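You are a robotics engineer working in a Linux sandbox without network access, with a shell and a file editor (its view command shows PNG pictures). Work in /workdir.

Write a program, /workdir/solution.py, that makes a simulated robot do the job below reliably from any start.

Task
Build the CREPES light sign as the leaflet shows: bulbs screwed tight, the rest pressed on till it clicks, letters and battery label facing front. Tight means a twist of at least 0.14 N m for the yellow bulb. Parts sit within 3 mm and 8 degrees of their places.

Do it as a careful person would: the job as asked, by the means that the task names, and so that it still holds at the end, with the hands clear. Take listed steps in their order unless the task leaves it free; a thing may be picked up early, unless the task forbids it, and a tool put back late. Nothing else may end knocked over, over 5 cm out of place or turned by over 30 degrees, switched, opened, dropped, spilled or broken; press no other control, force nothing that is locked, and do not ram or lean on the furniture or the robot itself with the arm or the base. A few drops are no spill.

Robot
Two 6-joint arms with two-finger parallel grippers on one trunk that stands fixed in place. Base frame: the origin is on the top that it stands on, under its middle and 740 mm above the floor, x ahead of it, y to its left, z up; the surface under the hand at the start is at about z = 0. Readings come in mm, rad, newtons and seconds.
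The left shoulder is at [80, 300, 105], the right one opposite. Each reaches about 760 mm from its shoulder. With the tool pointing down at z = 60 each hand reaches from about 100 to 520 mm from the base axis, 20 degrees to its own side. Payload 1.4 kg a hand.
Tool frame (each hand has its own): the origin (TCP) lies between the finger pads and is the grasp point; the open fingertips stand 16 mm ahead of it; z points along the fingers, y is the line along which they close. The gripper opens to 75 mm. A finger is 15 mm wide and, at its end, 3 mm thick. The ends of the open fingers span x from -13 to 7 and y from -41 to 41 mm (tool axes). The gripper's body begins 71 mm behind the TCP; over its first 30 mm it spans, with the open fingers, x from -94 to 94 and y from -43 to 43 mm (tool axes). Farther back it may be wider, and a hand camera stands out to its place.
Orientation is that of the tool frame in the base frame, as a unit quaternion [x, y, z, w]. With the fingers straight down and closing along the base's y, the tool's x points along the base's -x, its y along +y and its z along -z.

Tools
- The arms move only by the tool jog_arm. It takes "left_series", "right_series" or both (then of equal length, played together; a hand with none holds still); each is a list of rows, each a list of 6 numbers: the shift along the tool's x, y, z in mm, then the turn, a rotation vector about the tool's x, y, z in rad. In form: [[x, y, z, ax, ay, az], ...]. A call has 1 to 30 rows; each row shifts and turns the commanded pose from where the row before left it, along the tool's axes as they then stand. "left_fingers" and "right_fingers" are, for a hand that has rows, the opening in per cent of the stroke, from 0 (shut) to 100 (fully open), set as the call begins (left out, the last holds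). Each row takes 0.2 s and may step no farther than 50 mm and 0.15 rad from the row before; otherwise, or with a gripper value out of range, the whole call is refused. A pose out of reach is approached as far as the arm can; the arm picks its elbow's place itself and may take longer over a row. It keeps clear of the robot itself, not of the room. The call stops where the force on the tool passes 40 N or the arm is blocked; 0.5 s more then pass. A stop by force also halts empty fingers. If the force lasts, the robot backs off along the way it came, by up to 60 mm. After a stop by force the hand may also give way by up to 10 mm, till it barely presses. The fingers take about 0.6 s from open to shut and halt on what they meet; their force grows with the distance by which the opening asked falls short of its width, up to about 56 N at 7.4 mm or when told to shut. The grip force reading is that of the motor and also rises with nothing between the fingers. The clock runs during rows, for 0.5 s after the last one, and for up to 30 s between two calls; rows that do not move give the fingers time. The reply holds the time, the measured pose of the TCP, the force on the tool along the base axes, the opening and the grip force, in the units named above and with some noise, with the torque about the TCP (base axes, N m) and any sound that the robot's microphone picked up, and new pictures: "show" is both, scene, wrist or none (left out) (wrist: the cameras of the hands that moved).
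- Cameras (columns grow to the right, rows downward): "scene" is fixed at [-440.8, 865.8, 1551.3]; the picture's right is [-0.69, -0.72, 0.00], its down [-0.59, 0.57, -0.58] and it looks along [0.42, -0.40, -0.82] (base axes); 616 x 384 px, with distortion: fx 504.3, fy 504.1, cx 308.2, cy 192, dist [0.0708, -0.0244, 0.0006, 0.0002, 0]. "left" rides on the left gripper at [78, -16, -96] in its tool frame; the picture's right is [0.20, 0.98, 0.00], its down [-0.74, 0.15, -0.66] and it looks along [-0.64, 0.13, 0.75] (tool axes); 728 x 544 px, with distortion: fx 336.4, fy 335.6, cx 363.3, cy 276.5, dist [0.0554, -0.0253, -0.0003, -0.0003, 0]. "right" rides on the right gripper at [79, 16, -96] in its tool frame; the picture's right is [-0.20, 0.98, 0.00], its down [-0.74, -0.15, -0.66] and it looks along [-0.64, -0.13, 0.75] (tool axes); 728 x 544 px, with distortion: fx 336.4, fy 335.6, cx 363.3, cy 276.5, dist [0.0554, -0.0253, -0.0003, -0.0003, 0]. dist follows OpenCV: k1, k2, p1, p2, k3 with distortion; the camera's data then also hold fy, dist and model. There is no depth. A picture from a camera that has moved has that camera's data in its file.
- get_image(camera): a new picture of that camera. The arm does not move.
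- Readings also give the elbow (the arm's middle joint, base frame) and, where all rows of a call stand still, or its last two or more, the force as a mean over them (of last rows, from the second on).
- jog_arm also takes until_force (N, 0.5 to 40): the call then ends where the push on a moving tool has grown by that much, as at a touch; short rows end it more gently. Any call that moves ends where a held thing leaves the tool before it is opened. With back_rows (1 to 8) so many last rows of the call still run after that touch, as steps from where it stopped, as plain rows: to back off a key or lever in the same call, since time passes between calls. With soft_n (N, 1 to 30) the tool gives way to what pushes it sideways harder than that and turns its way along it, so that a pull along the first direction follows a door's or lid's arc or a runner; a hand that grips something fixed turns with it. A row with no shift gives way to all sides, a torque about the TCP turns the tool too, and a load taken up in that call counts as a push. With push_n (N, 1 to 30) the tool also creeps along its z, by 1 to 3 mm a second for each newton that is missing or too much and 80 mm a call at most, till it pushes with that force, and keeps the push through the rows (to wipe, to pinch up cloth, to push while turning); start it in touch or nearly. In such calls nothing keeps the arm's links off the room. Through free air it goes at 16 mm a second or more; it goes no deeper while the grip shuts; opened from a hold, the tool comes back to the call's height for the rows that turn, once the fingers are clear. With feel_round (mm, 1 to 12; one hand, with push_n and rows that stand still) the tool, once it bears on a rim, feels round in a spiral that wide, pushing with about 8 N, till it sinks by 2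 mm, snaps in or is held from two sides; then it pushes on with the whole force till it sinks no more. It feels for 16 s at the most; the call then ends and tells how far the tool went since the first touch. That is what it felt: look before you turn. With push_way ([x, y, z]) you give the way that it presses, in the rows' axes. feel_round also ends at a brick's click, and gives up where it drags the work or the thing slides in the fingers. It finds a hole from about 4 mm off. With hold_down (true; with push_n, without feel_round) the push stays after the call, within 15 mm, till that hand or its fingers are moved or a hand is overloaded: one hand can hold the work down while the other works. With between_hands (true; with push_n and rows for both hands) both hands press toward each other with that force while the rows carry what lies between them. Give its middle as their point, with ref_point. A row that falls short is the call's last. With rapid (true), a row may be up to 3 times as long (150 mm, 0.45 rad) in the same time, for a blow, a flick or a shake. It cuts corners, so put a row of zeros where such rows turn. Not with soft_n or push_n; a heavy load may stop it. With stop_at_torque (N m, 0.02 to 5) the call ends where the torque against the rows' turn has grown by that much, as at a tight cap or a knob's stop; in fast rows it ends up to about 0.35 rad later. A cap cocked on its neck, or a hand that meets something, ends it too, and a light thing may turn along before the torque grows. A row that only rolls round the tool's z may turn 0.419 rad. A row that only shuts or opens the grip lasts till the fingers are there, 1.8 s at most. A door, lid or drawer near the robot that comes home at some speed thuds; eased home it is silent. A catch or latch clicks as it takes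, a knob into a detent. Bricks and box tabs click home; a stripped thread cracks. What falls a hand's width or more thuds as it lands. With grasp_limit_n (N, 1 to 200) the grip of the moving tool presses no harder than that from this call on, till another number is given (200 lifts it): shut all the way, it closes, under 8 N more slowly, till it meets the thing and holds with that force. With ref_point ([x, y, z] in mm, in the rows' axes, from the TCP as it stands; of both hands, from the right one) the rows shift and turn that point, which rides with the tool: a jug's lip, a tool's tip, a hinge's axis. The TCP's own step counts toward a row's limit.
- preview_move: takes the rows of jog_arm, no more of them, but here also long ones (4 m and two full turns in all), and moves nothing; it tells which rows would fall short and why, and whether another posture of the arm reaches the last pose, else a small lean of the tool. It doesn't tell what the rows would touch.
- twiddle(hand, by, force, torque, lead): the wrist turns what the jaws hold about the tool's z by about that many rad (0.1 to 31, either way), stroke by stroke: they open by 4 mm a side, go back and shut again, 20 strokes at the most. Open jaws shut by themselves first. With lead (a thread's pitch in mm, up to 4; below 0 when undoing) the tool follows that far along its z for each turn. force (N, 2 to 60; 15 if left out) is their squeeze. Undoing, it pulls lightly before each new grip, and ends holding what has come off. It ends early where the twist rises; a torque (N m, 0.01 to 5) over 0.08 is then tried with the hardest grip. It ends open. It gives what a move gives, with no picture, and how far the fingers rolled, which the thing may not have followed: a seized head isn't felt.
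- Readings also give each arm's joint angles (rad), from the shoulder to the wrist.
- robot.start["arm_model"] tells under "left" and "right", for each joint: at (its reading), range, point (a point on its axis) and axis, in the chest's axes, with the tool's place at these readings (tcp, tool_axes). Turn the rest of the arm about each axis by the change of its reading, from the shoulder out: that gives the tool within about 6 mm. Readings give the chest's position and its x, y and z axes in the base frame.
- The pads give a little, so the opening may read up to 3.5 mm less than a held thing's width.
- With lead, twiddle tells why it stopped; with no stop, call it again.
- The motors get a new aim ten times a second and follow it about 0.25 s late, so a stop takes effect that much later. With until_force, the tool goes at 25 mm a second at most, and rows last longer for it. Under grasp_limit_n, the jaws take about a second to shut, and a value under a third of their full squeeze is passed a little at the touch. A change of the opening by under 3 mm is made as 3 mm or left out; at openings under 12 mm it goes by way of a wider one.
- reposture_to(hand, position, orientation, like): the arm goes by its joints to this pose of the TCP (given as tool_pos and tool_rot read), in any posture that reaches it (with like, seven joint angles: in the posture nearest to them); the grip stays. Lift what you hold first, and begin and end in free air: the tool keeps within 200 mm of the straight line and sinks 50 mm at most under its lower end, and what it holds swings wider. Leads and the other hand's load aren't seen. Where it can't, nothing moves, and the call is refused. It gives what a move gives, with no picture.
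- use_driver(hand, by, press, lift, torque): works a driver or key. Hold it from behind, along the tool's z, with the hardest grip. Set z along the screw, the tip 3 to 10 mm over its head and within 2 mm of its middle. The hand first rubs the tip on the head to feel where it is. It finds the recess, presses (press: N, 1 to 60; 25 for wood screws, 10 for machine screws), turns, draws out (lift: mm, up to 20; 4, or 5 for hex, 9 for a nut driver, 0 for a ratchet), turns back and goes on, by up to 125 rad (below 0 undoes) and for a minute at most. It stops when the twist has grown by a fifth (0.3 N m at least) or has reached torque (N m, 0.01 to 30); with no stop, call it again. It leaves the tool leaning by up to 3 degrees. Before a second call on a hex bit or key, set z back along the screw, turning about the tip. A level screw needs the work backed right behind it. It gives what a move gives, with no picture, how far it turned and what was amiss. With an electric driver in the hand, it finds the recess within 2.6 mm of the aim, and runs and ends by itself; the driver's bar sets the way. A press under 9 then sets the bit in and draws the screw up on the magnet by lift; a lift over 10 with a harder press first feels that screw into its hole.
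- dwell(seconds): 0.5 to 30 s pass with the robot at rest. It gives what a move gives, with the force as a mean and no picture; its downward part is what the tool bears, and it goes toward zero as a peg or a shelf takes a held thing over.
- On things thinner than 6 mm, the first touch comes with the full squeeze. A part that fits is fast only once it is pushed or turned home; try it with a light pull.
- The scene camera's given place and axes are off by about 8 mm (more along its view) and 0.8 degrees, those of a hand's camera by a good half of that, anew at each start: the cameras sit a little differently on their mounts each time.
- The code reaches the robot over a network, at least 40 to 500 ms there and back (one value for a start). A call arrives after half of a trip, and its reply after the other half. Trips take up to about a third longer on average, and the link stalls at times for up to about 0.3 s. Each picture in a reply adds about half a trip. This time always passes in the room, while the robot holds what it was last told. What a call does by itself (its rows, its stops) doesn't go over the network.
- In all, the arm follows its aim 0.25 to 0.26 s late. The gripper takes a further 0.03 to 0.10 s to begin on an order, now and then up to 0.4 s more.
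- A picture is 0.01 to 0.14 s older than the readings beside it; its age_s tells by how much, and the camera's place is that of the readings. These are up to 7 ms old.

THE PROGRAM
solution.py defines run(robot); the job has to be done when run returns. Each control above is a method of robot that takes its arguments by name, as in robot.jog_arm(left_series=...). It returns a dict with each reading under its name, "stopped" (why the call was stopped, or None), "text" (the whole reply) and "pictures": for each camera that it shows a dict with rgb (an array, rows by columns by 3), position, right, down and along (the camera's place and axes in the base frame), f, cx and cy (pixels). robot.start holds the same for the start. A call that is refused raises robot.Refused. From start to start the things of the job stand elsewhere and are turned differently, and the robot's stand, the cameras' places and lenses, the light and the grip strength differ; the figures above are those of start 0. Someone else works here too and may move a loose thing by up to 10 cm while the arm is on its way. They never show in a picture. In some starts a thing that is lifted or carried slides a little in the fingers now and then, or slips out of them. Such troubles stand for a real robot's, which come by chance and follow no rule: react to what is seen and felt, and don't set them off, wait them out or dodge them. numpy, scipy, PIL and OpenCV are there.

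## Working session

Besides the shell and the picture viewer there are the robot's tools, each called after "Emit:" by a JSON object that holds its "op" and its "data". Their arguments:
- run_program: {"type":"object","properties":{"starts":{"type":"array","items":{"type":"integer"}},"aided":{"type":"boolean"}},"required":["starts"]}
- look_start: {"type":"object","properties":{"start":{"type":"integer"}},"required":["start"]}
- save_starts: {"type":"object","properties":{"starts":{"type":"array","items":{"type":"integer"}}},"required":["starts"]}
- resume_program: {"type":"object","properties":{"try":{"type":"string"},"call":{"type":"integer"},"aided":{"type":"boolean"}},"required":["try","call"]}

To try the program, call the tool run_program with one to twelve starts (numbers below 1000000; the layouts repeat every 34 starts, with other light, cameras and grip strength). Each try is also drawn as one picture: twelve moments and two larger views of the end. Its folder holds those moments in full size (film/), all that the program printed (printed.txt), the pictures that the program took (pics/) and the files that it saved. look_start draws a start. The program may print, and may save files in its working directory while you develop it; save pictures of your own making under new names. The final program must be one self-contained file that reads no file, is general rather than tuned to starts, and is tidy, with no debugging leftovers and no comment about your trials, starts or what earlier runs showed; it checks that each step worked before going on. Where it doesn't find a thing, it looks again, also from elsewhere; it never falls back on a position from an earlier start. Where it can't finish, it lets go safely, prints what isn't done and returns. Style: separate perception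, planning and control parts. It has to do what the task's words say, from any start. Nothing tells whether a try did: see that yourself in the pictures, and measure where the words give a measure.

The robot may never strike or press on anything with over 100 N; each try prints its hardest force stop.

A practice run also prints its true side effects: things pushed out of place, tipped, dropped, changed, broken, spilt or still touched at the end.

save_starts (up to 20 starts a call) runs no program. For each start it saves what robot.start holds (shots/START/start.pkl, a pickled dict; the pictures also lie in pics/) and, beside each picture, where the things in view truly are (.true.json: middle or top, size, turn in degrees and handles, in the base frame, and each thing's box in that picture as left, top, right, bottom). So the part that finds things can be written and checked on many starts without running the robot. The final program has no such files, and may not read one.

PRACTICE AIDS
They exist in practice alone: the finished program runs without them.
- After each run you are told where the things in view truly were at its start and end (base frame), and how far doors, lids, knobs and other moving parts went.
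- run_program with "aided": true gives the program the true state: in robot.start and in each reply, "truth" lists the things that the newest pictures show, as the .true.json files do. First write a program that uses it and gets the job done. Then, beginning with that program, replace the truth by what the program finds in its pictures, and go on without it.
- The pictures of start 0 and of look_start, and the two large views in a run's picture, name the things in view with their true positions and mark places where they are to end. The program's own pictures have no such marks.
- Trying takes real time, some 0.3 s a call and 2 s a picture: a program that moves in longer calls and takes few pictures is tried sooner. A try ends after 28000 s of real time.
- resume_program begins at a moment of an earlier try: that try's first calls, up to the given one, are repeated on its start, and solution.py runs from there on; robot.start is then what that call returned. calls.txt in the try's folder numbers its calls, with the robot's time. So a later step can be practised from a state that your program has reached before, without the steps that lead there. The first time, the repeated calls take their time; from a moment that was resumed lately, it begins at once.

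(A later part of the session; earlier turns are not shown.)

View /workdir/pics/m0.png

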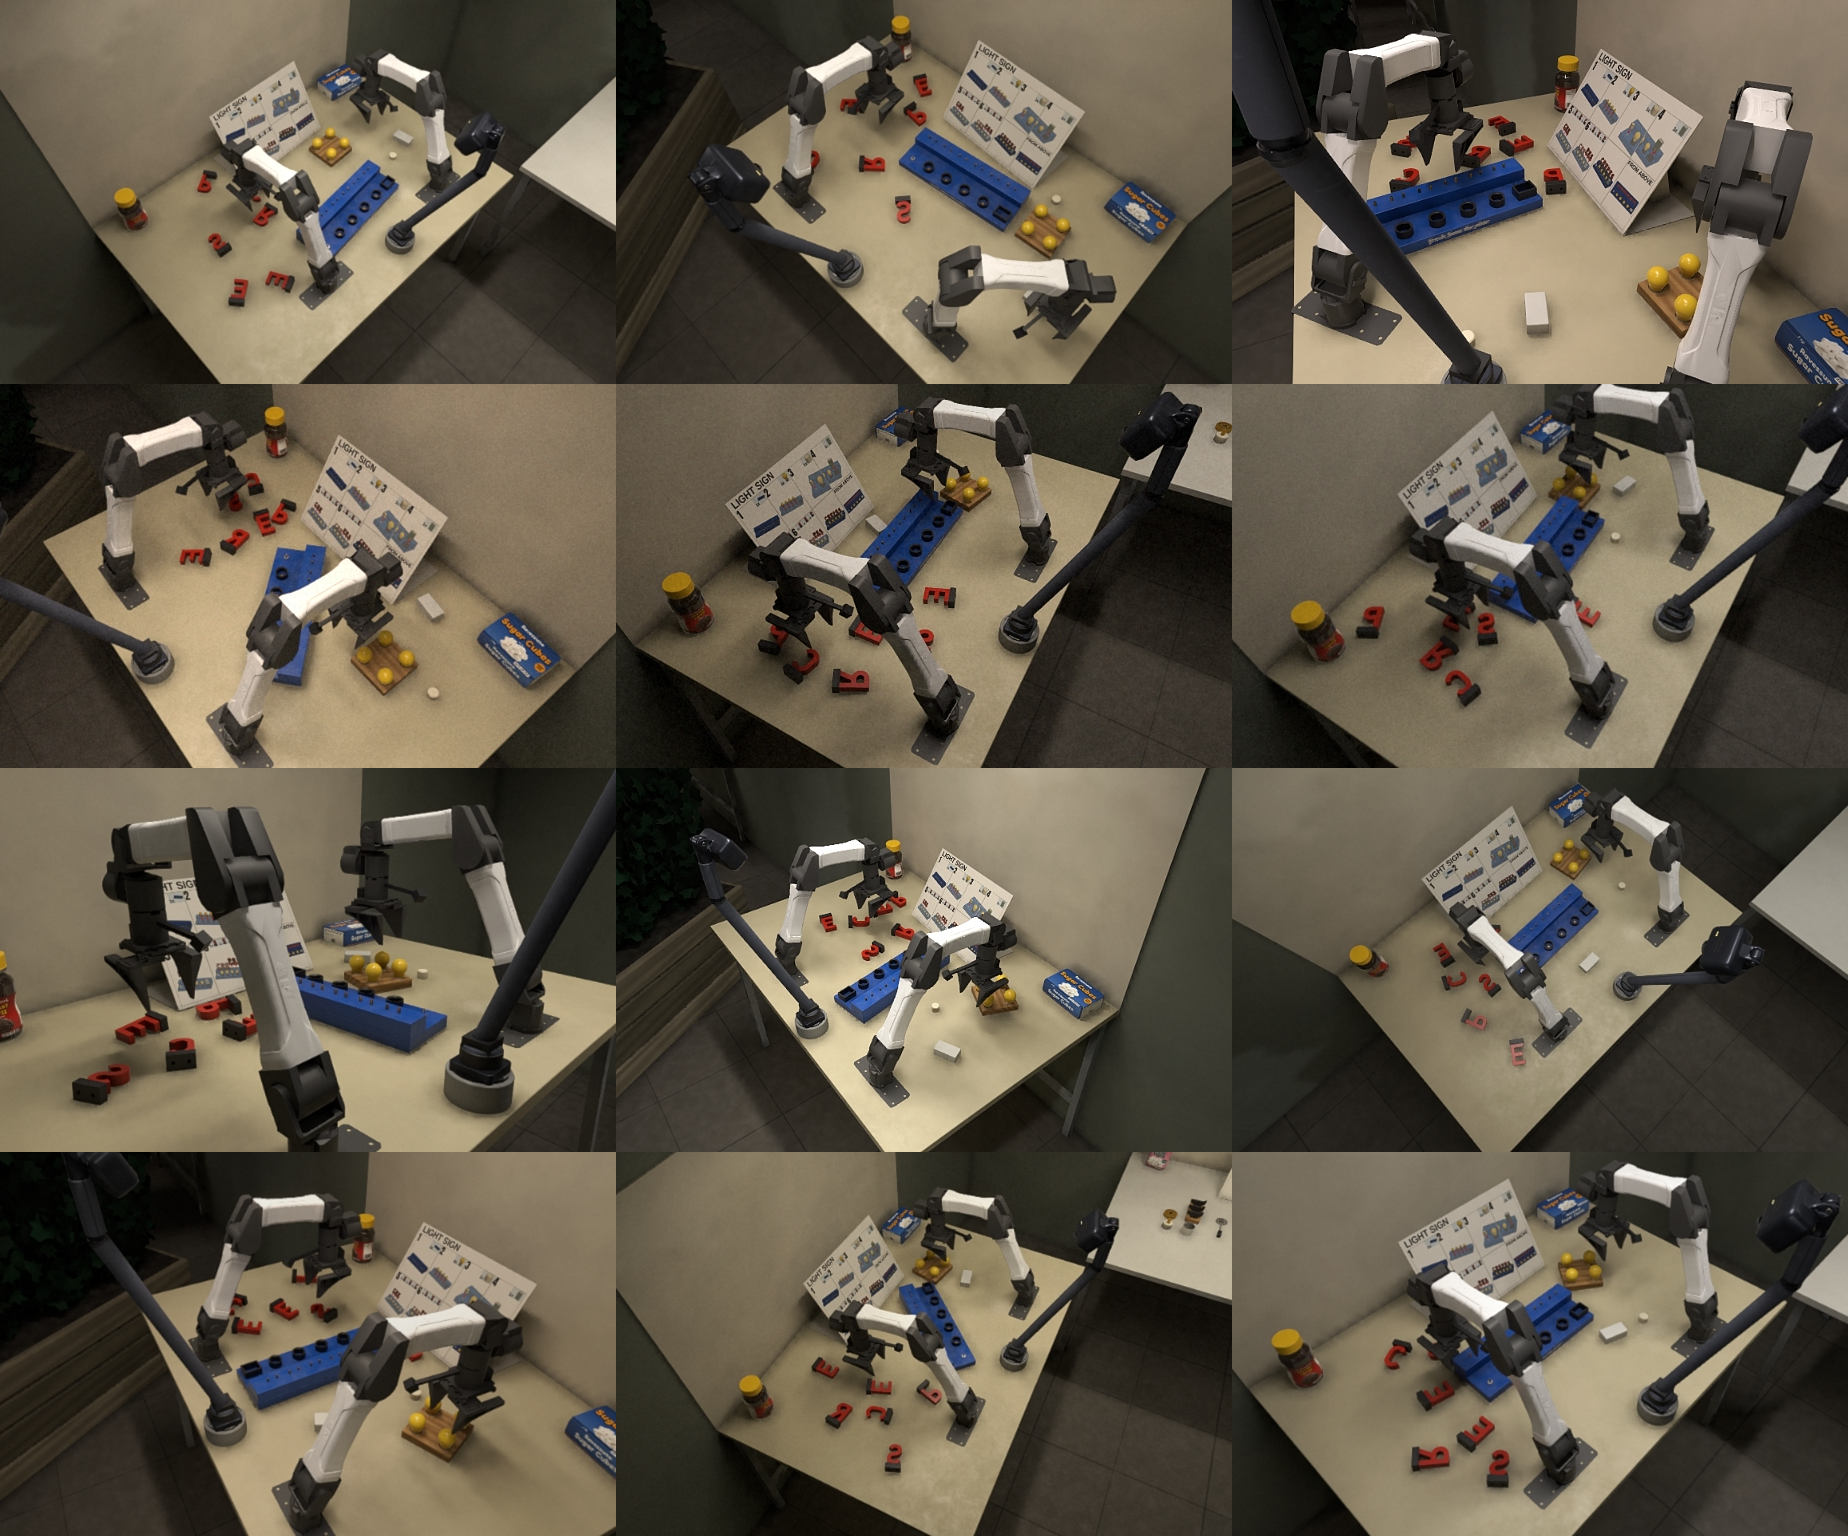

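View /workdir/pics/m1.png

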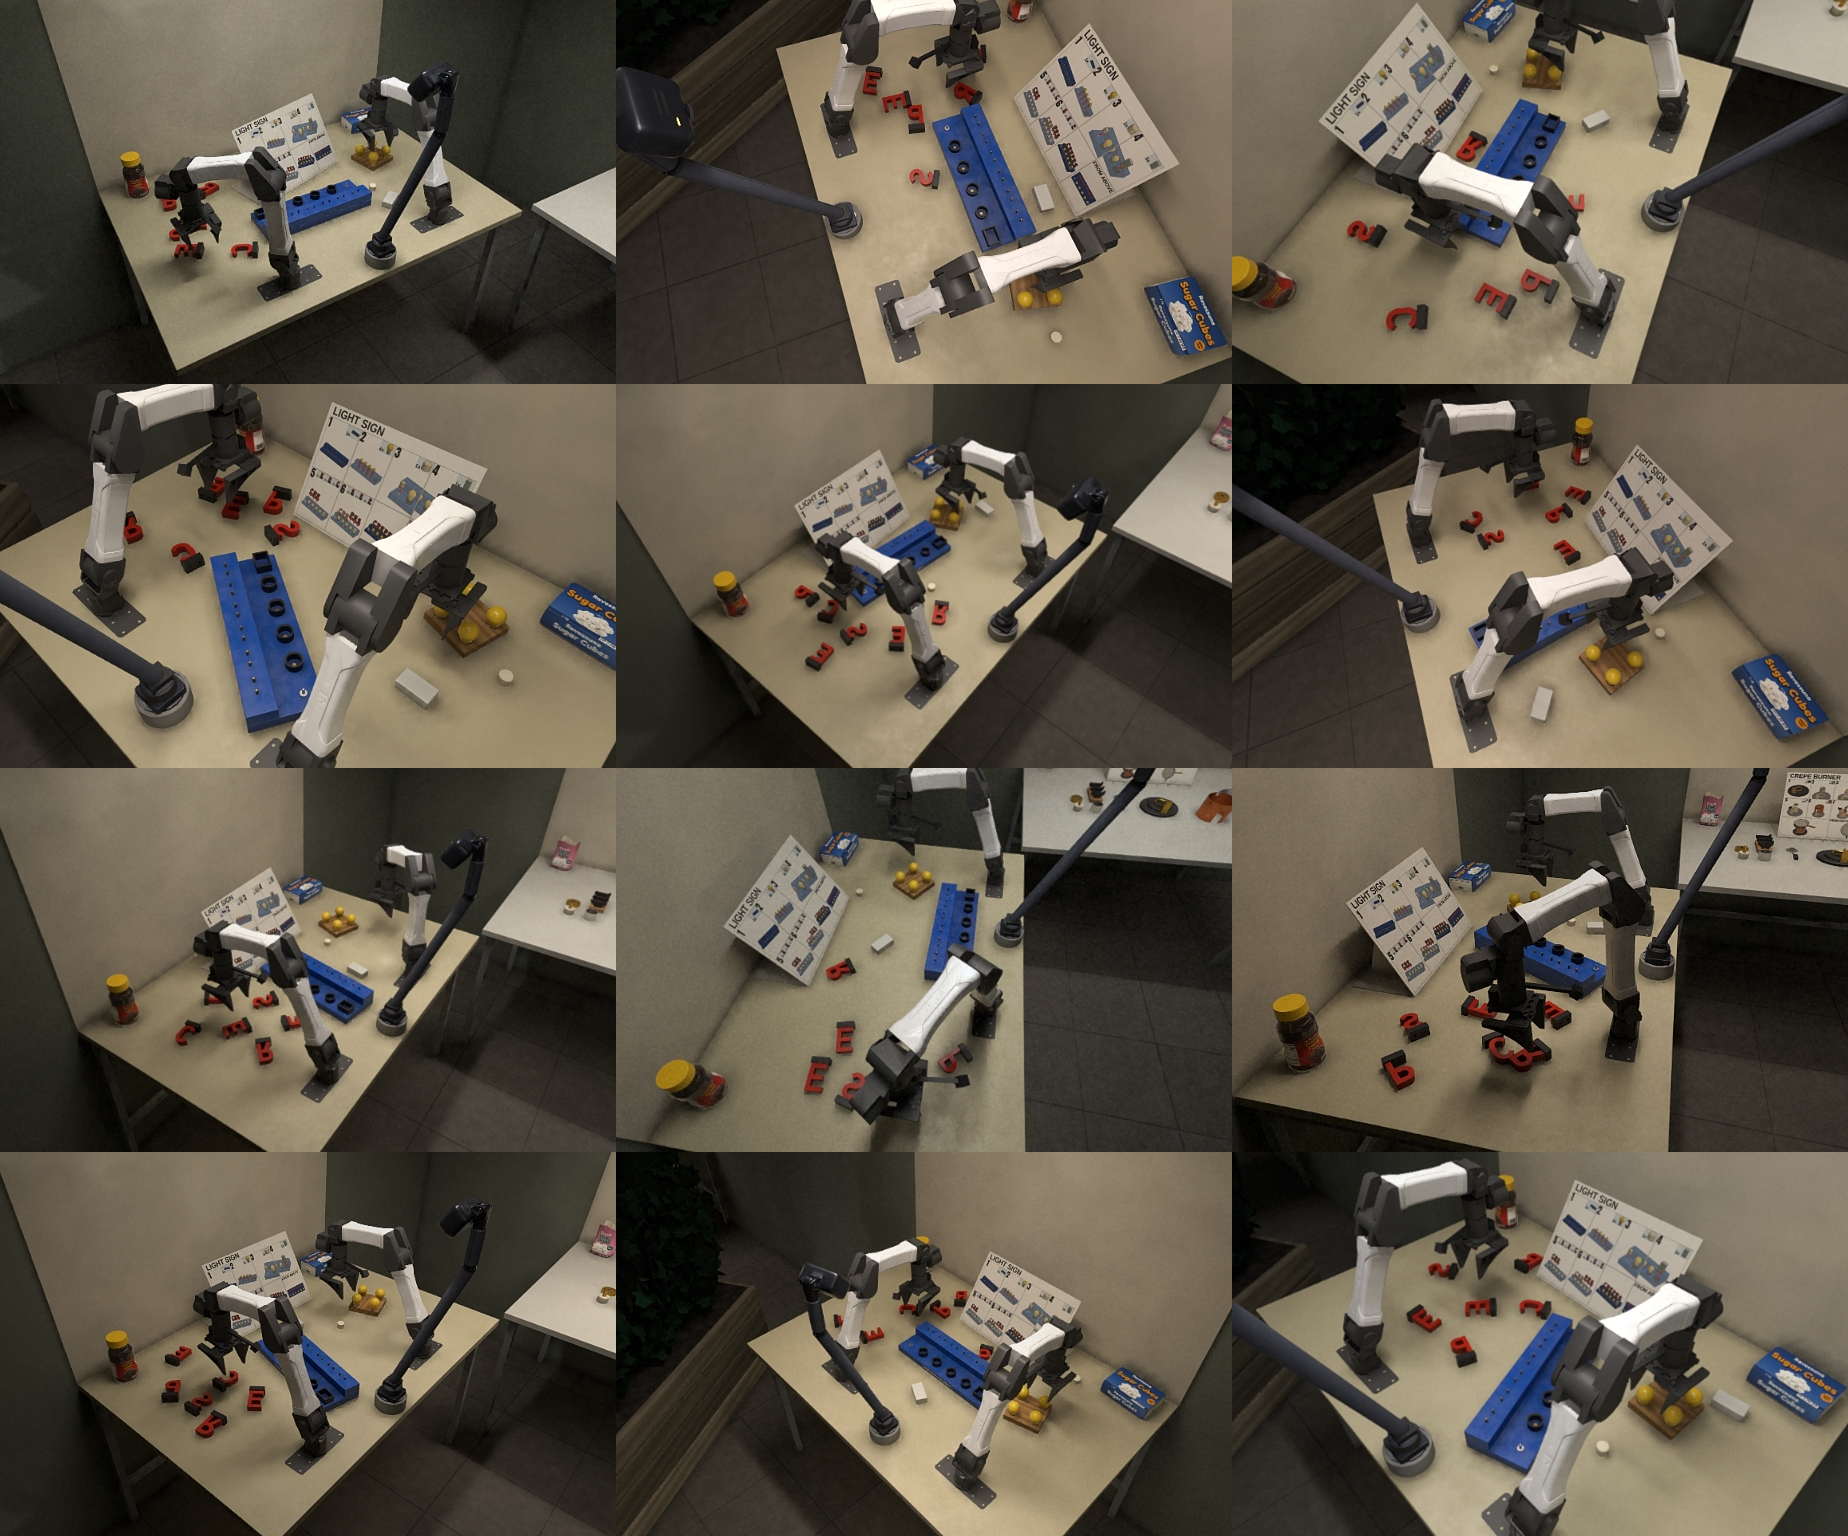

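View /workdir/pics/m2.png

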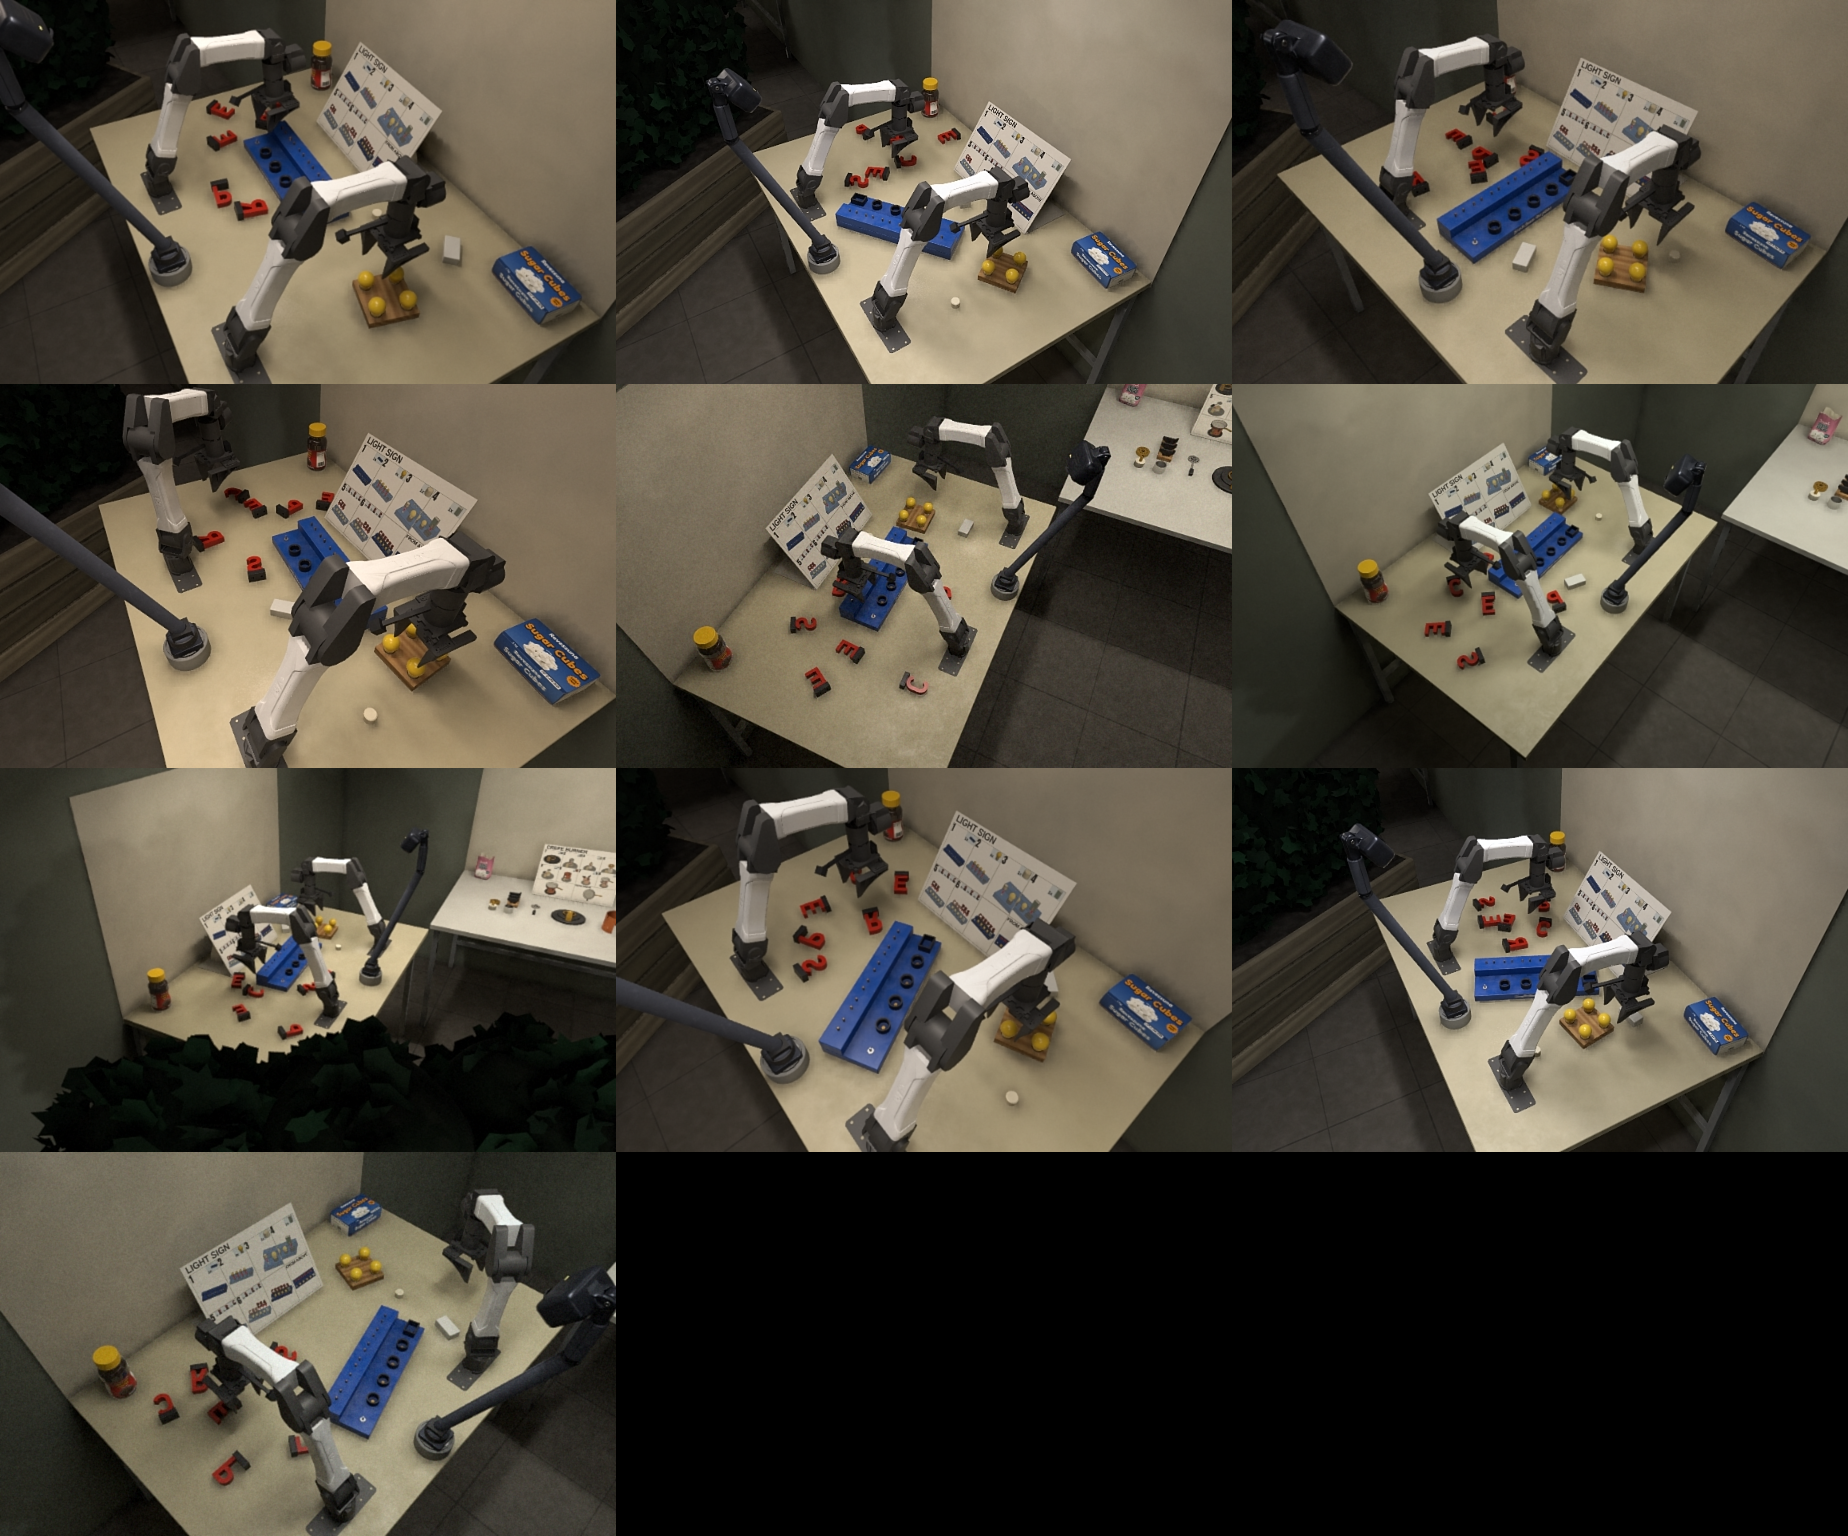

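```bash
cd /workdir; python3 -c "
import pickle,numpy as np
for s in range(34):
    d=pickle.load(open(f'shots/{s}/start.pkl','rb'))
    p=d['pictures']
    print(s,d['left_tool_pos'],d['right_tool_pos'],d['chest position'],'scene',p['scene']['position'],p['scene']['f'],p['scene']['rgb'].shape,p['scene']['model'],'|',p['left']['f'],p['left']['rgb'].shape,p['left']['dist'],p['right']['f'],p['left']['model'])
"
```

```text
0 [396.8, 297.5, 131.9] [398.2, -297.9, 131.0] [0.0, 0.0, 104.8] scene [-440.8  865.8 1551.3] 504.3 (384, 616, 3) radial | 336.4 (544, 728, 3) [ 0.0554 -0.0253 -0.0003 -0.0003  0.    ] 336.4 radial
1 [398.5, 297.5, 136.3] [230.4, -501.8, 131.1] [-0.1, -0.1, 105.1] scene [-201.  -506.3 1297.5] 453.4 (384, 616, 3) radial | 336.4 (544, 728, 3) [ 0.0554 -0.0253 -0.0003 -0.0003  0.    ] 336.4 radial
2 [398.7, 297.3, 133.1] [397.7, -297.7, 131.7] [-0.0, 0.1, 105.1] scene [-338.2 -240.1  698. ] 477.2 (384, 616, 3) radial | 336.4 (544, 728, 3) [ 0.0554 -0.0253 -0.0003 -0.0003  0.    ] 336.4 radial
3 [396.8, 297.1, 132.6] [398.6, -297.2, 131.1] [0.0, 0.1, 105.1] scene [ -44.9 -716.6 1229.9] 504.3 (384, 616, 3) radial | 336.4 (544, 728, 3) [ 0.0554 -0.0253 -0.0003 -0.0003  0.    ] 336.4 radial
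4 [399.7, 297.5, 115.3] [398.3, -297.1, 131.0] [-0.1, 0.0, 104.9] scene [-144.1  792.1 1111.8] 504.3 (384, 616, 3) radial | 336.4 (544, 728, 3) [ 0.0554 -0.0253 -0.0003 -0.0003  0.    ] 336.4 radial
5 [399.2, 297.2, 118.8] [398.7, -298.0, 131.0] [-0.1, -0.1, 105.1] scene [-113.3  799.5 1114.4] 504.3 (384, 616, 3) radial | 336.4 (544, 728, 3) [ 0.0554 -0.0253 -0.0003 -0.0003  0.    ] 336.4 radial
6 [398.2, 297.5, 136.2] [399.3, -297.8, 130.8] [0.2, 0.2, 105.1] scene [-309.2  671.2  437.1] 504.3 (384, 616, 3) radial | 336.4 (544, 728, 3) [ 0.0554 -0.0253 -0.0003 -0.0003  0.    ] 336.4 radial
7 [398.3, 297.1, 131.2] [399.2, -297.4, 131.0] [0.1, 0.0, 105.0] scene [ -402.4 -1105.9  1199.9] 504.3 (384, 616, 3) radial | 336.4 (544, 728, 3) [ 0.0554 -0.0253 -0.0003 -0.0003  0.    ] 336.4 radial
8 [399.0, 296.7, 131.4] [398.2, -297.5, 131.2] [0.0, 0.0, 105.0] scene [ -66.2  465.3 1434.8] 393.4 (384, 616, 3) radial | 336.4 (544, 728, 3) [ 0.0554 -0.0253 -0.0003 -0.0003  0.    ] 336.4 radial
9 [399.2, 297.6, 131.5] [398.2, -298.1, 130.8] [-0.2, -0.0, 105.1] scene [-213.2 -824.   917.1] 504.3 (384, 616, 3) radial | 336.4 (544, 728, 3) [ 0.0554 -0.0253 -0.0003 -0.0003  0.    ] 336.4 radial
10 [399.5, 297.1, 108.5] [399.6, -297.3, 130.6] [-0.1, -0.0, 104.8] scene [-166.6 1097.7 1519.7] 504.3 (384, 616, 3) radial | 336.4 (544, 728, 3) [ 0.0554 -0.0253 -0.0003 -0.0003  0.    ] 336.4 radial
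11 [398.9, 297.4, 132.8] [397.8, -297.7, 131.6] [-0.1, -0.0, 105.1] scene [-300.6  722.4 1122.2] 504.3 (384, 616, 3) radial | 336.4 (544, 728, 3) [ 0.0554 -0.0253 -0.0003 -0.0003  0.    ] 336.4 radial
12 [222.4, 505.9, 123.9] [397.9, -297.4, 131.1] [0.0, 0.1, 104.9] scene [-917.4  817.1 1150.1] 504.3 (384, 616, 3) radial | 336.4 (544, 728, 3) [ 0.0554 -0.0253 -0.0003 -0.0003  0.    ] 336.4 radial
13 [398.2, 297.1, 131.7] [399.2, -297.9, 130.7] [0.2, 0.1, 104.9] scene [ 115.7 -335.1 1106.3] 393.4 (384, 616, 3) radial | 336.4 (544, 728, 3) [ 0.0554 -0.0253 -0.0003 -0.0003  0.    ] 336.4 radial
14 [398.5, 297.5, 132.9] [399.0, -297.5, 130.9] [-0.0, -0.0, 104.9] scene [101.9 551.1 965.9] 396.8 (384, 616, 3) radial | 336.4 (544, 728, 3) [ 0.0554 -0.0253 -0.0003 -0.0003  0.    ] 336.4 radial
15 [399.0, 296.8, 131.5] [399.1, -298.0, 131.0] [-0.2, -0.0, 105.2] scene [-168.2 -546.9  869.6] 504.3 (384, 616, 3) radial | 336.4 (544, 728, 3) [ 0.0554 -0.0253 -0.0003 -0.0003  0.    ] 336.4 radial
16 [397.1, 297.4, 132.6] [398.7, -297.5, 131.2] [0.0, -0.1, 105.2] scene [-411.2  907.8 1433. ] 504.3 (384, 616, 3) radial | 336.4 (544, 728, 3) [ 0.0554 -0.0253 -0.0003 -0.0003  0.    ] 336.4 radial
17 [399.1, 297.5, 123.5] [398.8, -297.4, 131.0] [0.2, -0.0, 105.0] scene [ 125.4 -591.2  921.5] 345.6 (384, 616, 3) radial | 336.4 (544, 728, 3) [ 0.0554 -0.0253 -0.0003 -0.0003  0.    ] 336.4 radial
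18 [399.4, 297.6, 131.5] [240.7, -492.4, 131.1] [-0.1, -0.0, 105.1] scene [-461.2 1180.9 1188.8] 504.3 (384, 616, 3) radial | 336.4 (544, 728, 3) [ 0.0554 -0.0253 -0.0003 -0.0003  0.    ] 336.4 radial
19 [200.4, 621.8, 119.0] [397.2, -297.7, 131.0] [0.0, 0.1, 104.8] scene [168.9 793.  911. ] 318.1 (384, 616, 3) radial | 336.4 (544, 728, 3) [ 0.0554 -0.0253 -0.0003 -0.0003  0.    ] 336.4 radial
20 [236.4, 495.3, 118.7] [398.2, -297.9, 131.2] [-0.0, 0.0, 105.0] scene [  29.8 1273.8  827.3] 504.3 (384, 616, 3) radial | 336.4 (544, 728, 3) [ 0.0554 -0.0253 -0.0003 -0.0003  0.    ] 336.4 radial
21 [397.6, 297.4, 131.5] [399.7, -297.7, 130.9] [0.1, -0.1, 105.0] scene [-583.4 1079.7 1123.1] 504.3 (384, 616, 3) radial | 336.4 (544, 728, 3) [ 0.0554 -0.0253 -0.0003 -0.0003  0.    ] 336.4 radial
22 [398.0, 297.2, 131.7] [397.9, -297.3, 131.1] [-0.2, 0.0, 105.0] scene [-589.3 -823.5 1360. ] 504.3 (384, 616, 3) radial | 336.4 (544, 728, 3) [ 0.0554 -0.0253 -0.0003 -0.0003  0.    ] 336.4 radial
23 [398.8, 297.0, 131.8] [397.6, -297.2, 130.9] [0.1, -0.3, 105.1] scene [-154.  -552.2  854.8] 449.1 (384, 616, 3) radial | 336.4 (544, 728, 3) [ 0.0554 -0.0253 -0.0003 -0.0003  0.    ] 336.4 radial
24 [398.4, 297.3, 135.2] [399.6, -297.9, 130.6] [-0.1, 0.1, 105.1] scene [ -83.7 -849.3 1046.8] 504.3 (384, 616, 3) radial | 336.4 (544, 728, 3) [ 0.0554 -0.0253 -0.0003 -0.0003  0.    ] 336.4 radial
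25 [400.2, 297.2, 114.1] [398.0, -297.3, 130.8] [-0.1, -0.1, 105.1] scene [ -280.7 -1083.   1260. ] 504.3 (384, 616, 3) radial | 336.4 (544, 728, 3) [ 0.0554 -0.0253 -0.0003 -0.0003  0.    ] 336.4 radial
26 [398.2, 297.4, 135.1] [397.8, -297.5, 131.3] [0.0, 0.1, 105.1] scene [-360.5 -721.6 1012.7] 504.3 (384, 616, 3) radial | 336.4 (544, 728, 3) [ 0.0554 -0.0253 -0.0003 -0.0003  0.    ] 336.4 radial
27 [236.4, 497.0, 131.3] [398.9, -298.0, 130.9] [0.1, -0.0, 105.0] scene [   2.7 -557.7  774.8] 360.1 (384, 616, 3) radial | 336.4 (544, 728, 3) [ 0.0554 -0.0253 -0.0003 -0.0003  0.    ] 336.4 radial
28 [399.3, 297.4, 132.0] [397.0, -297.5, 131.4] [-0.1, -0.2, 105.1] scene [-157.  1105.6 1533.2] 504.3 (384, 616, 3) radial | 336.4 (544, 728, 3) [ 0.0554 -0.0253 -0.0003 -0.0003  0.    ] 336.4 radial
29 [399.1, 297.3, 122.9] [399.1, -297.5, 131.1] [0.0, 0.1, 104.9] scene [-477.9 1076.5 1475.5] 504.3 (384, 616, 3) radial | 336.4 (544, 728, 3) [ 0.0554 -0.0253 -0.0003 -0.0003  0.    ] 336.4 radial
30 [396.9, 297.5, 130.3] [399.6, -297.1, 130.7] [0.1, 0.1, 105.0] scene [-577.  1811.1 1260.9] 504.3 (384, 616, 3) radial | 336.4 (544, 728, 3) [ 0.0554 -0.0253 -0.0003 -0.0003  0.    ] 336.4 radial
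31 [398.7, 297.8, 132.0] [399.2, -297.6, 131.1] [-0.1, 0.0, 105.0] scene [   2.3 -488.7  879.2] 374.8 (384, 616, 3) radial | 336.4 (544, 728, 3) [ 0.0554 -0.0253 -0.0003 -0.0003  0.    ] 336.4 radial
32 [399.0, 298.0, 122.8] [399.8, -297.4, 131.0] [0.0, 0.1, 105.0] scene [ -233.8 -1065.6  1263.5] 504.3 (384, 616, 3) radial | 336.4 (544, 728, 3) [ 0.0554 -0.0253 -0.0003 -0.0003  0.    ] 336.4 radial
33 [396.9, 297.5, 132.4] [221.5, -507.1, 131.4] [0.1, -0.1, 105.0] scene [-201.3  671.2 1251.1] 504.3 (384, 616, 3) radial | 336.4 (544, 728, 3) [ 0.0554 -0.0253 -0.0003 -0.0003  0.    ] 336.4 radial
```

```bash
mkdir -p /workdir/dev; cd /workdir; cat > dev/kin.py <<'EOF'
import numpy as np
from scipy.spatial.transform import Rotation as Rot
SIDE={'left':1.0,'right':-1.0}
L1,L2,BEND,L3=264.0,252.2,0.2402,74.0
TCP_OFF=np.array([44.0,0,166.2])
LO=np.array([-2.583,-1.536,0.035,-1.536,0.035,-2.059]); HI=np.array([3.019,2.059,3.054,1.536,3.107,2.059])
def rx(a): c,s=np.cos(a),np.sin(a); return np.array([[1,0,0],[0,c,-s],[0,s,c]])
def ry(a): c,s=np.cos(a),np.sin(a); return np.array([[c,0,s],[0,1,0],[-s,0,c]])
def rz(a): c,s=np.cos(a),np.sin(a); return np.array([[c,-s,0],[s,c,0],[0,0,1]])
def pose(R,p):
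    T=np.eye(4);T[:3,:3]=R;T[:3,3]=p;return T
def inv(T): return pose(T[:3,:3].T,-T[:3,:3].T@T[:3,3])
def fk(hand,q):
    s=SIDE[hand]
    R1=rz(-s*q[0]); p=np.array([60,300*s,105.])+R1@[20,0,0]
    e=p+R1@ry(q[1])@[0,0,L1]
    w4=e+R1@ry(q[1]+q[2]-BEND)@[0,0,L2]
    R4=R1@ry(q[1]+q[2]+q[3])
    w=w4+R4@[0,0,L3]
    R=R4@rx(-s*(q[4]-np.pi/2))@rz(-s*q[5])
    return pose(R,w+R@TCP_OFF),(p,e,w4,w)
def wrap(a): return (a+np.pi)%(2*np.pi)-np.pi
def ik(hand,T):
    s=SIDE[hand];R=T[:3,:3];w=T[:3,3]-R@TCP_OFF-[60,300*s,105.]
    a1=np.arctan2(w[1],w[0]); M=rz(-a1)@R
    a5=-np.arcsin(np.clip(M[1,2],-1,1)); pitch=np.arctan2(M[0,2],M[2,2])%(2*np.pi)
    a6=np.arctan2(M[1,0],M[1,1])
    r=np.hypot(w[0],w[1])-20-L3*np.sin(pitch); h=w[2]-L3*np.cos(pitch)
    c=(r*r+h*h-L1*L1-L2*L2)/(2*L1*L2)
    if abs(c)>1: return None
    b=np.arccos(c); q2=np.arctan2(r,h)-np.arctan2(L2*np.sin(b),L1+L2*c); q3=b+BEND
    return np.array([-s*a1,q2,q3,wrap(pitch-q2-q3),np.pi/2-s*a5,-s*a6])
def margin(q): return -9 if q is None else min((q-LO).min(),(HI-q).min())
def q6(r,h): q=r[h+'_joint angles']; return np.array(q[:2]+q[3:])
def tool(r,h): return pose(Rot.from_quat(r[h+'_tool_rot']).as_matrix(),r[h+'_tool_pos'])
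CAM={'left':([78,-16,-96],[0.20,0.98,0],[-0.74,0.15,-0.66],[-0.64,0.13,0.75]),'right':([79,16,-96],[-0.20,0.98,0],[-0.74,-0.15,-0.66],[-0.64,-0.13,0.75])}
def campose(p): return pose(Rot.from_matrix(np.array([p['right'],p['down'],p['along']]).T).as_matrix(),p['position'])
EOF
python3 - <<'EOF'
import sys; sys.path.insert(0,'dev')
from kin import *
import pickle
np.set_printoptions(precision=3,suppress=True,linewidth=150)
for s in [0,1,12,19,33]:
    d=pickle.load(open(f'shots/{s}/start.pkl','rb'))
    for h in SIDE:
        T=tool(d,h);q=q6(d,h)
        E=inv(T)@fk(h,q)[0]
        C=inv(T)@campose(d['pictures'][h])
        print(s,h,E[:3,3],Rot.from_matrix(E[:3,:3]).as_rotvec(),ik(h,T)-q,'cam',C[:3,3],Rot.from_matrix(C[:3,:3]).as_rotvec())
EOF
```

```text
0 left [0.144 0.298 0.006] [-0.001 -0.001 -0.   ] [ 0.     0.001 -0.002  0.001 -0.001  0.   ] cam [ 77.771 -15.315 -96.344] [-0.6   -0.489  1.304]
0 right [-0.218 -0.145  0.036] [ 0.  0. -0.] [ 0.    -0.001  0.002 -0.001 -0.     0.   ] cam [ 78.187  16.767 -95.146] [-0.513 -0.632  1.688]
1 left [ 0.29  -0.384 -0.134] [-0.001  0.001  0.   ] [-0.002 -0.     0.001 -0.002 -0.001 -0.002] cam [ 79.98  -15.753 -95.627] [-0.598 -0.486  1.303]
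1 right [-0.161 -0.304 -0.163] [ 0.002 -0.    -0.001] [-0.001  0.001 -0.     0.001 -0.001  0.   ] cam [ 78.093  16.56  -95.347] [-0.512 -0.633  1.687]
12 left [0.136 0.166 0.025] [-0.     0.001  0.001] [ 0.    -0.     0.    -0.    -0.001  0.001] cam [ 77.139 -15.906 -96.451] [-0.6   -0.489  1.303]
12 right [-0.003  0.283 -0.067] [0.001 0.    0.   ] [-0.001 -0.001  0.001 -0.001 -0.001 -0.001] cam [ 77.864  16.162 -95.504] [-0.515 -0.633  1.688]
19 left [-0.155 -0.024 -0.301] [-0.    -0.001  0.001] [-0.     0.001  0.001 -0.     0.     0.001] cam [ 79.552 -16.011 -96.415] [-0.6   -0.491  1.304]
19 right [-0.017 -0.094 -0.185] [ 0.001 -0.001  0.   ] [-0.     0.     0.    -0.    -0.001 -0.   ] cam [ 78.591  16.704 -95.643] [-0.516 -0.634  1.688]
33 left [0.298 0.421 0.006] [-0.    -0.001 -0.001] [ 0.001  0.002 -0.003  0.001 -0.     0.   ] cam [ 77.869 -15.021 -96.175] [-0.6   -0.488  1.303]
33 right [-0.086  0.015 -0.241] [ 0.     0.001 -0.   ] [-0.001 -0.001  0.001 -0.001 -0.001 -0.001] cam [ 77.609  16.771 -95.539] [-0.514 -0.631  1.69 ]
```

```bash
cd /workdir; cat > dev/ex.py <<'EOF'
import pickle,sys
from kin import *
np.set_printoptions(precision=3,suppress=True,linewidth=170)
def camT(h):
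    p,r,d,a=CAM[h]; return pose(Rot.from_matrix(np.array([r,d,a],float).T).as_matrix(),p)
def view(h,target,dist,elev,azim,rolls=(0,),up=0.3):
    """camera at dist from the target; azim = direction it looks along (deg); target shown `up` rad above the picture centre"""
    e,a=np.radians(elev),np.radians(azim)
    z=np.array([np.cos(e)*np.cos(a),np.cos(e)*np.sin(a),-np.sin(e)])
    x=np.array([-np.sin(a),np.cos(a),0]); y=np.cross(z,x)
    best=None
    for r in rolls:
        R=np.array([x,y,z]).T@rz(np.radians(r))@rx(-up)
        T=pose(R,np.array(target)-dist*z)@inv(camT(h))
        m=margin(ik(h,T))
        if best is None or m>best[0]: best=(m,T,r)
    return best
class Rec:
    def __init__(s,robot): s.r=robot; s.log=[('start',{},robot.start)]; s.last=robot.start
    def __call__(s,name,**kw):
        out=getattr(s.r,name)(**kw); s.log.append((name,kw,out))
        if 'left_tool_pos' in out: s.last=out
        return out
    def save(s): pickle.dump(s.log,open('log.pkl','wb'))
    def go(s,h,T):
        q=ik(h,T); 
        return s('reposture_to',hand=h,position=T[:3,3].tolist(),orientation=Rot.from_matrix(T[:3,:3]).as_quat().tolist(),like=[q[0],q[1],0.0,*q[2:]])
EOF
cat > solution.py <<'EOF'
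import sys; sys.path.insert(0,'/workdir/dev')
from ex import *
def run(robot):
    R=Rec(robot)
    try:
        for h,t,d,e,a in [('left',[630,110,140],230,35,0),('left',[630,110,200],170,30,0),('right',[630,-70,140],230,35,0),('right',[630,-70,200],170,30,0)]:
            m,T,r=view(h,t,d,e,a,up=0.25)
            print(h,m,T[:3,3])
            if m<0: continue
            o=R.go(h,T); print(o['text'])
            o=R('get_image',camera=h); print(o.keys(),o['text'])
            if d==170: R.go(h,pose(tool(robot.start,h)[:3,:3],[400,300*SIDE[h],150]))
    finally: R.save()
EOF
python3 - <<'EOF'
import sys; sys.path.insert(0,'dev')
from ex import *
for h,t,d,e,a in [('left',[630,110,140],230,35,0),('left',[630,110,200],170,30,0),('right',[630,-70,140],230,35,0),('right',[630,-70,200],170,30,0)]:
    m,T,r=view(h,t,d,e,a,up=0.25);print(m,T)
EOF
```

```text
-9 [[ -0.863   0.176   0.473 557.15 ]
 [  0.199   0.98   -0.    110.116]
 [ -0.463   0.094  -0.881 224.986]
 [  0.      0.      0.      1.   ]]
-9 [[ -0.82    0.167   0.548 601.982]
 [  0.199   0.98   -0.    110.116]
 [ -0.537   0.109  -0.837 248.314]
 [  0.      0.      0.      1.   ]]
-9 [[ -0.863  -0.176   0.473 558.014]
 [ -0.199   0.98    0.    -69.917]
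 [ -0.463  -0.094  -0.881 225.45 ]
 [  0.      0.      0.      1.   ]]
-9 [[ -0.82   -0.167   0.548 602.802]
 [ -0.199   0.98    0.    -69.917]
 [ -0.537  -0.109  -0.837 248.851]
 [  0.      0.      0.      1.   ]]
```

```bash
cd /workdir; python3 - <<'EOF'
import sys; sys.path.insert(0,'dev')
from ex import *
for h,t,d,e,a in [('left',[630,110,140],230,20,-10),('left',[630,110,140],250,10,-10),('left',[630,110,200],200,5,-10),('right',[630,-70,140],230,15,10),('right',[630,-70,200],200,5,10)]:
    m,T,r=view(h,t,d,e,a,up=0.25);print(m,T[:3,3],T[:3,2])
EOF
sed -i "s/for h,t,d,e,a in .*/for h,t,d,e,a in [('left',[630,110,130],240,15,-10),('left',[630,110,200],200,5,-10),('right',[630,-70,130],240,15,10),('right',[630,-70,200],200,5,10)]:/; s/d==170/d==200/" solution.py
```

```text
0.6778279997453307 [539.06  126.153 203.236] [ 0.674 -0.119 -0.729]
1.1009650854974926 [510.231 131.236 189.709] [ 0.789 -0.139 -0.599]
1.0410482721433851 [555.473 123.259 234.561] [ 0.837 -0.148 -0.527]
0.8458997812744573 [534.587 -86.739 195.676] [ 0.734  0.13  -0.666]
0.9937276549210083 [555.947 -82.973 235.394] [ 0.837  0.148 -0.527]
```

Emit:
{"op": "run_program", "data": {"starts": [0], "aided": true}}

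```text
start 0: the program ran to its end; ended at 9 s after 10 calls; force stops 0; side effects: none; picture: runs/003_start0/film.png
truly, at the start (base frame, mm): sign base middle [206.0, 38.0, 37.0], turned -84.0 degrees; yellow bulb middle [428.0, -90.0, 37.0], turned -88.0 degrees; yellow bulb middle [504.0, -87.0, 37.0], turned -88.0 degrees; yellow bulb middle [431.0, -166.0, 37.0], turned -88.0 degrees; yellow bulb middle [507.0, -163.0, 37.0], turned -88.0 degrees; dimmer knob middle [271.0, -280.0, 11.0], turned 136.0 degrees; battery pack middle [304.0, -379.0, 14.0], turned -81.0 degrees; letter c block middle [502.0, 217.0, 13.0], turned -159.0 degrees; letter r block middle [403.0, 273.0, 13.0], turned -168.0 degrees; letter e block middle [172.0, 409.0, 13.0], turned 118.0 degrees; letter p block middle [672.0, 334.0, 13.0], turned -146.0 degrees; letter e block middle [236.0, 532.0, 13.0], turned 40.0 degrees; letter s block middle [427.0, 468.0, 13.0], turned 88.0 degrees; bulb block middle [468.0, -126.0, 11.0], turned -88.0 degrees; sugar box middle [707.0, -420.0, 27.0], turned -95.0 degrees; leaflet middle [672.0, 29.0, 133.0], turned -88.0 degrees
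truly, at the end (base frame, mm): sign base middle [206.0, 38.0, 37.0], turned -84.0 degrees; yellow bulb middle [428.0, -90.0, 37.0], turned -88.0 degrees; yellow bulb middle [504.0, -87.0, 37.0], turned -88.0 degrees; yellow bulb middle [431.0, -166.0, 37.0], turned -88.0 degrees; yellow bulb middle [507.0, -163.0, 37.0], turned -88.0 degrees; dimmer knob middle [271.0, -280.0, 11.0], turned 136.0 degrees; battery pack middle [304.0, -379.0, 14.0], turned -81.0 degrees; letter c block middle [502.0, 217.0, 13.0], turned -159.0 degrees; letter r block middle [403.0, 273.0, 13.0], turned -168.0 degrees; letter e block middle [172.0, 409.0, 13.0], turned 118.0 degrees; letter p block middle [672.0, 334.0, 13.0], turned -146.0 degrees; letter e block middle [236.0, 532.0, 13.0], turned 40.0 degrees; letter s block middle [427.0, 468.0, 13.0], turned 88.0 degrees; bulb block middle [468.0, -126.0, 11.0], turned -88.0 degrees; sugar box middle [707.0, -420.0, 27.0], turned -95.0 degrees; leaflet middle [672.0, 29.0, 133.0], turned -88.0 degrees
truth', 'pictures']) taken
left 1.0410482721433851 [555.473 123.259 234.561]
time: 2.5
left_tool_pos: [554.4, 122.3, 234.2]
left_tool_rot: [0.165, 0.86, 0.004, 0.482]
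left_wrist_force: [-2.1, 0.3, -0.8]
left_torque: [-0.01, 0.03, 0.02]
left_finger_gap: 75.0
left_finger_force: 0.2
left_joint angles: [0.412, 0.314, 0.0, 1.323, 0.51, 1.765, -0.072]
left_elbow: [153.0, 259.1, 356.0]
right_tool_pos: [398.2, -297.8, 131.0]
right_tool_rot: [0.002, 1.0, 0.002, 0.002]
right_wrist_force: [0.2, -0.6, 0.6]
right_torque: [-0.01, -0.01, 0.0]
right_finger_gap: 75.0
right_finger_force: 0.0
right_joint angles: [0.003, 0.433, 0.0, 1.272, 1.433, 1.567, 0.007]
right_elbow: [191.0, -299.0, 345.2]
chest position: [0.0, 0.0, 104.8]
chest axes: [[1.0, 0.0, 0.0], [0.0, 1.0, 0.0], [0.0, 0.0, 1.0]]
dict_keys(['stopped', 'text', 'taken', 'truth', 'pictures']) taken
right 0.8928426636840712 [525.074 -88.417 188.264]
time: 5.5
left_tool_pos: [400.0, 301.0, 150.6]
left_tool_rot: [0.0, 1.0, -0.002, -0.002]
left_wrist_force: [0.8, 0.6, 0.1]
left_torque: [0.05, 0.0, 0.0]
left_finger_gap: 75.0
left_finger_force: 0.1
left_joint angles: [-0.003, 0.461, 0.0, 1.154, 1.531, 1.567, -0.003]
left_elbow: [197.2, 300.9, 342.1]
right_tool_pos: [525.2, -88.3, 185.7]
right_tool_rot: [-0.174, 0.898, -0.007, 0.404]
right_wrist_force: [-1.2, -0.4, -1.4]
right_torque: [-0.02, -0.03, 0.0]
right_finger_gap: 75.0
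right_finger_force: 0.0
right_joint angles: [0.503, 0.387, 0.0, 1.299, 0.649, 1.813, 0.017]
right_elbow: [164.9, -242.1, 349.0]
chest position: [0.0, 0.0, 104.8]
chest axes: [[1.0, 0.0, 0.0], [0.0, 1.0, 0.0], [0.0, 0.0, 1.0]]
dict_keys(['stopped', 'text', 'taken', 'truth', 'pictures']) taken
right 0.9937276549210083 [555.947 -82.973 235.394]
time: 7.0
left_tool_pos: [399.9, 300.9, 150.3]
left_tool_rot: [0.0, 1.0, -0.002, -0.002]
left_wrist_force: [-0.3, 0.4, 0.2]
left_torque: [0.0, 0.0, -0.01]
left_finger_gap: 75.0
left_finger_force: 0.2
left_joint angles: [-0.003, 0.461, 0.0, 1.154, 1.531, 1.567, -0.003]
left_elbow: [197.0, 301.0, 340.9]
right_tool_pos: [554.0, -82.1, 233.9]
right_tool_rot: [-0.165, 0.86, -0.004, 0.483]
right_wrist_force: [-1.8, -1.6, -1.5]
right_torque: [0.05, 0.05, 0.04]
right_finger_gap: 75.0
right_finger_force: 0.0
right_joint angles: [0.499, 0.389, 0.0, 1.22, 0.548, 1.838, -0.024]
right_elbow: [166.1, -242.1, 349.0]
chest position: [0.0, 0.0, 104.8]
chest axes: [[1.0, 0.0, 0.0], [0.0, 1.0, 0.0], [0.0, 0.0, 1.0]]
dict_keys(['stopped', 'text', 'taken', 'truth', 'pictures']) taken
```

```bash
cd /workdir; ls -R runs/003_start0; cat runs/003_start0/calls.txt; python3 -c "
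import cv2,numpy as np,glob
f=sorted(glob.glob('runs/003_start0/pics/*.png'));print(f)
"
```

```text
runs/003_start0:
calls.txt
film
film.png
log.pkl
pics
printed.txt
solution.py

runs/003_start0/film:
00_0s.png
01_0s.png
02_0s.png
03_6s.png
04_6s.png
05_6s.png
06_6s.png
07_6s.png
08_6s.png
09_9s.png
10_9s.png
11_9s.png

runs/003_start0/pics:
000_left.json
000_left.png
000_right.json
000_right.png
000_scene.json
000_scene.png
002_left.json
002_left.png
004_left.json
004_left.png
008_right.json
008_right.png
010_right.json
010_right.png
1 1.2 s reposture_to
2 1.4 s get_image
3 2.5 s reposture_to
4 2.8 s get_image
5 4.3 s reposture_to
6 5.5 s reposture_to
7 5.8 s get_image
8 7.0 s reposture_to
9 7.2 s get_image
10 8.6 s reposture_to
['runs/003_start0/pics/000_left.png', 'runs/003_start0/pics/000_right.png', 'runs/003_start0/pics/000_scene.png', 'runs/003_start0/pics/002_left.png', 'runs/003_start0/pics/004_left.png', 'runs/003_start0/pics/008_right.png', 'runs/003_start0/pics/010_right.png']
```

```bash
cd /workdir; python3 -c "
import cv2,numpy as np,glob
a=[cv2.resize(cv2.imread('runs/003_start0/pics/'+f)[:400][::-1,::-1],None,fx=1.7,fy=1.7,interpolation=cv2.INTER_CUBIC) for f in ['002_left.png','008_right.png']]
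cv2.imwrite('pics/a.png',np.vstack(a))
"
```

```text
(no output)
```

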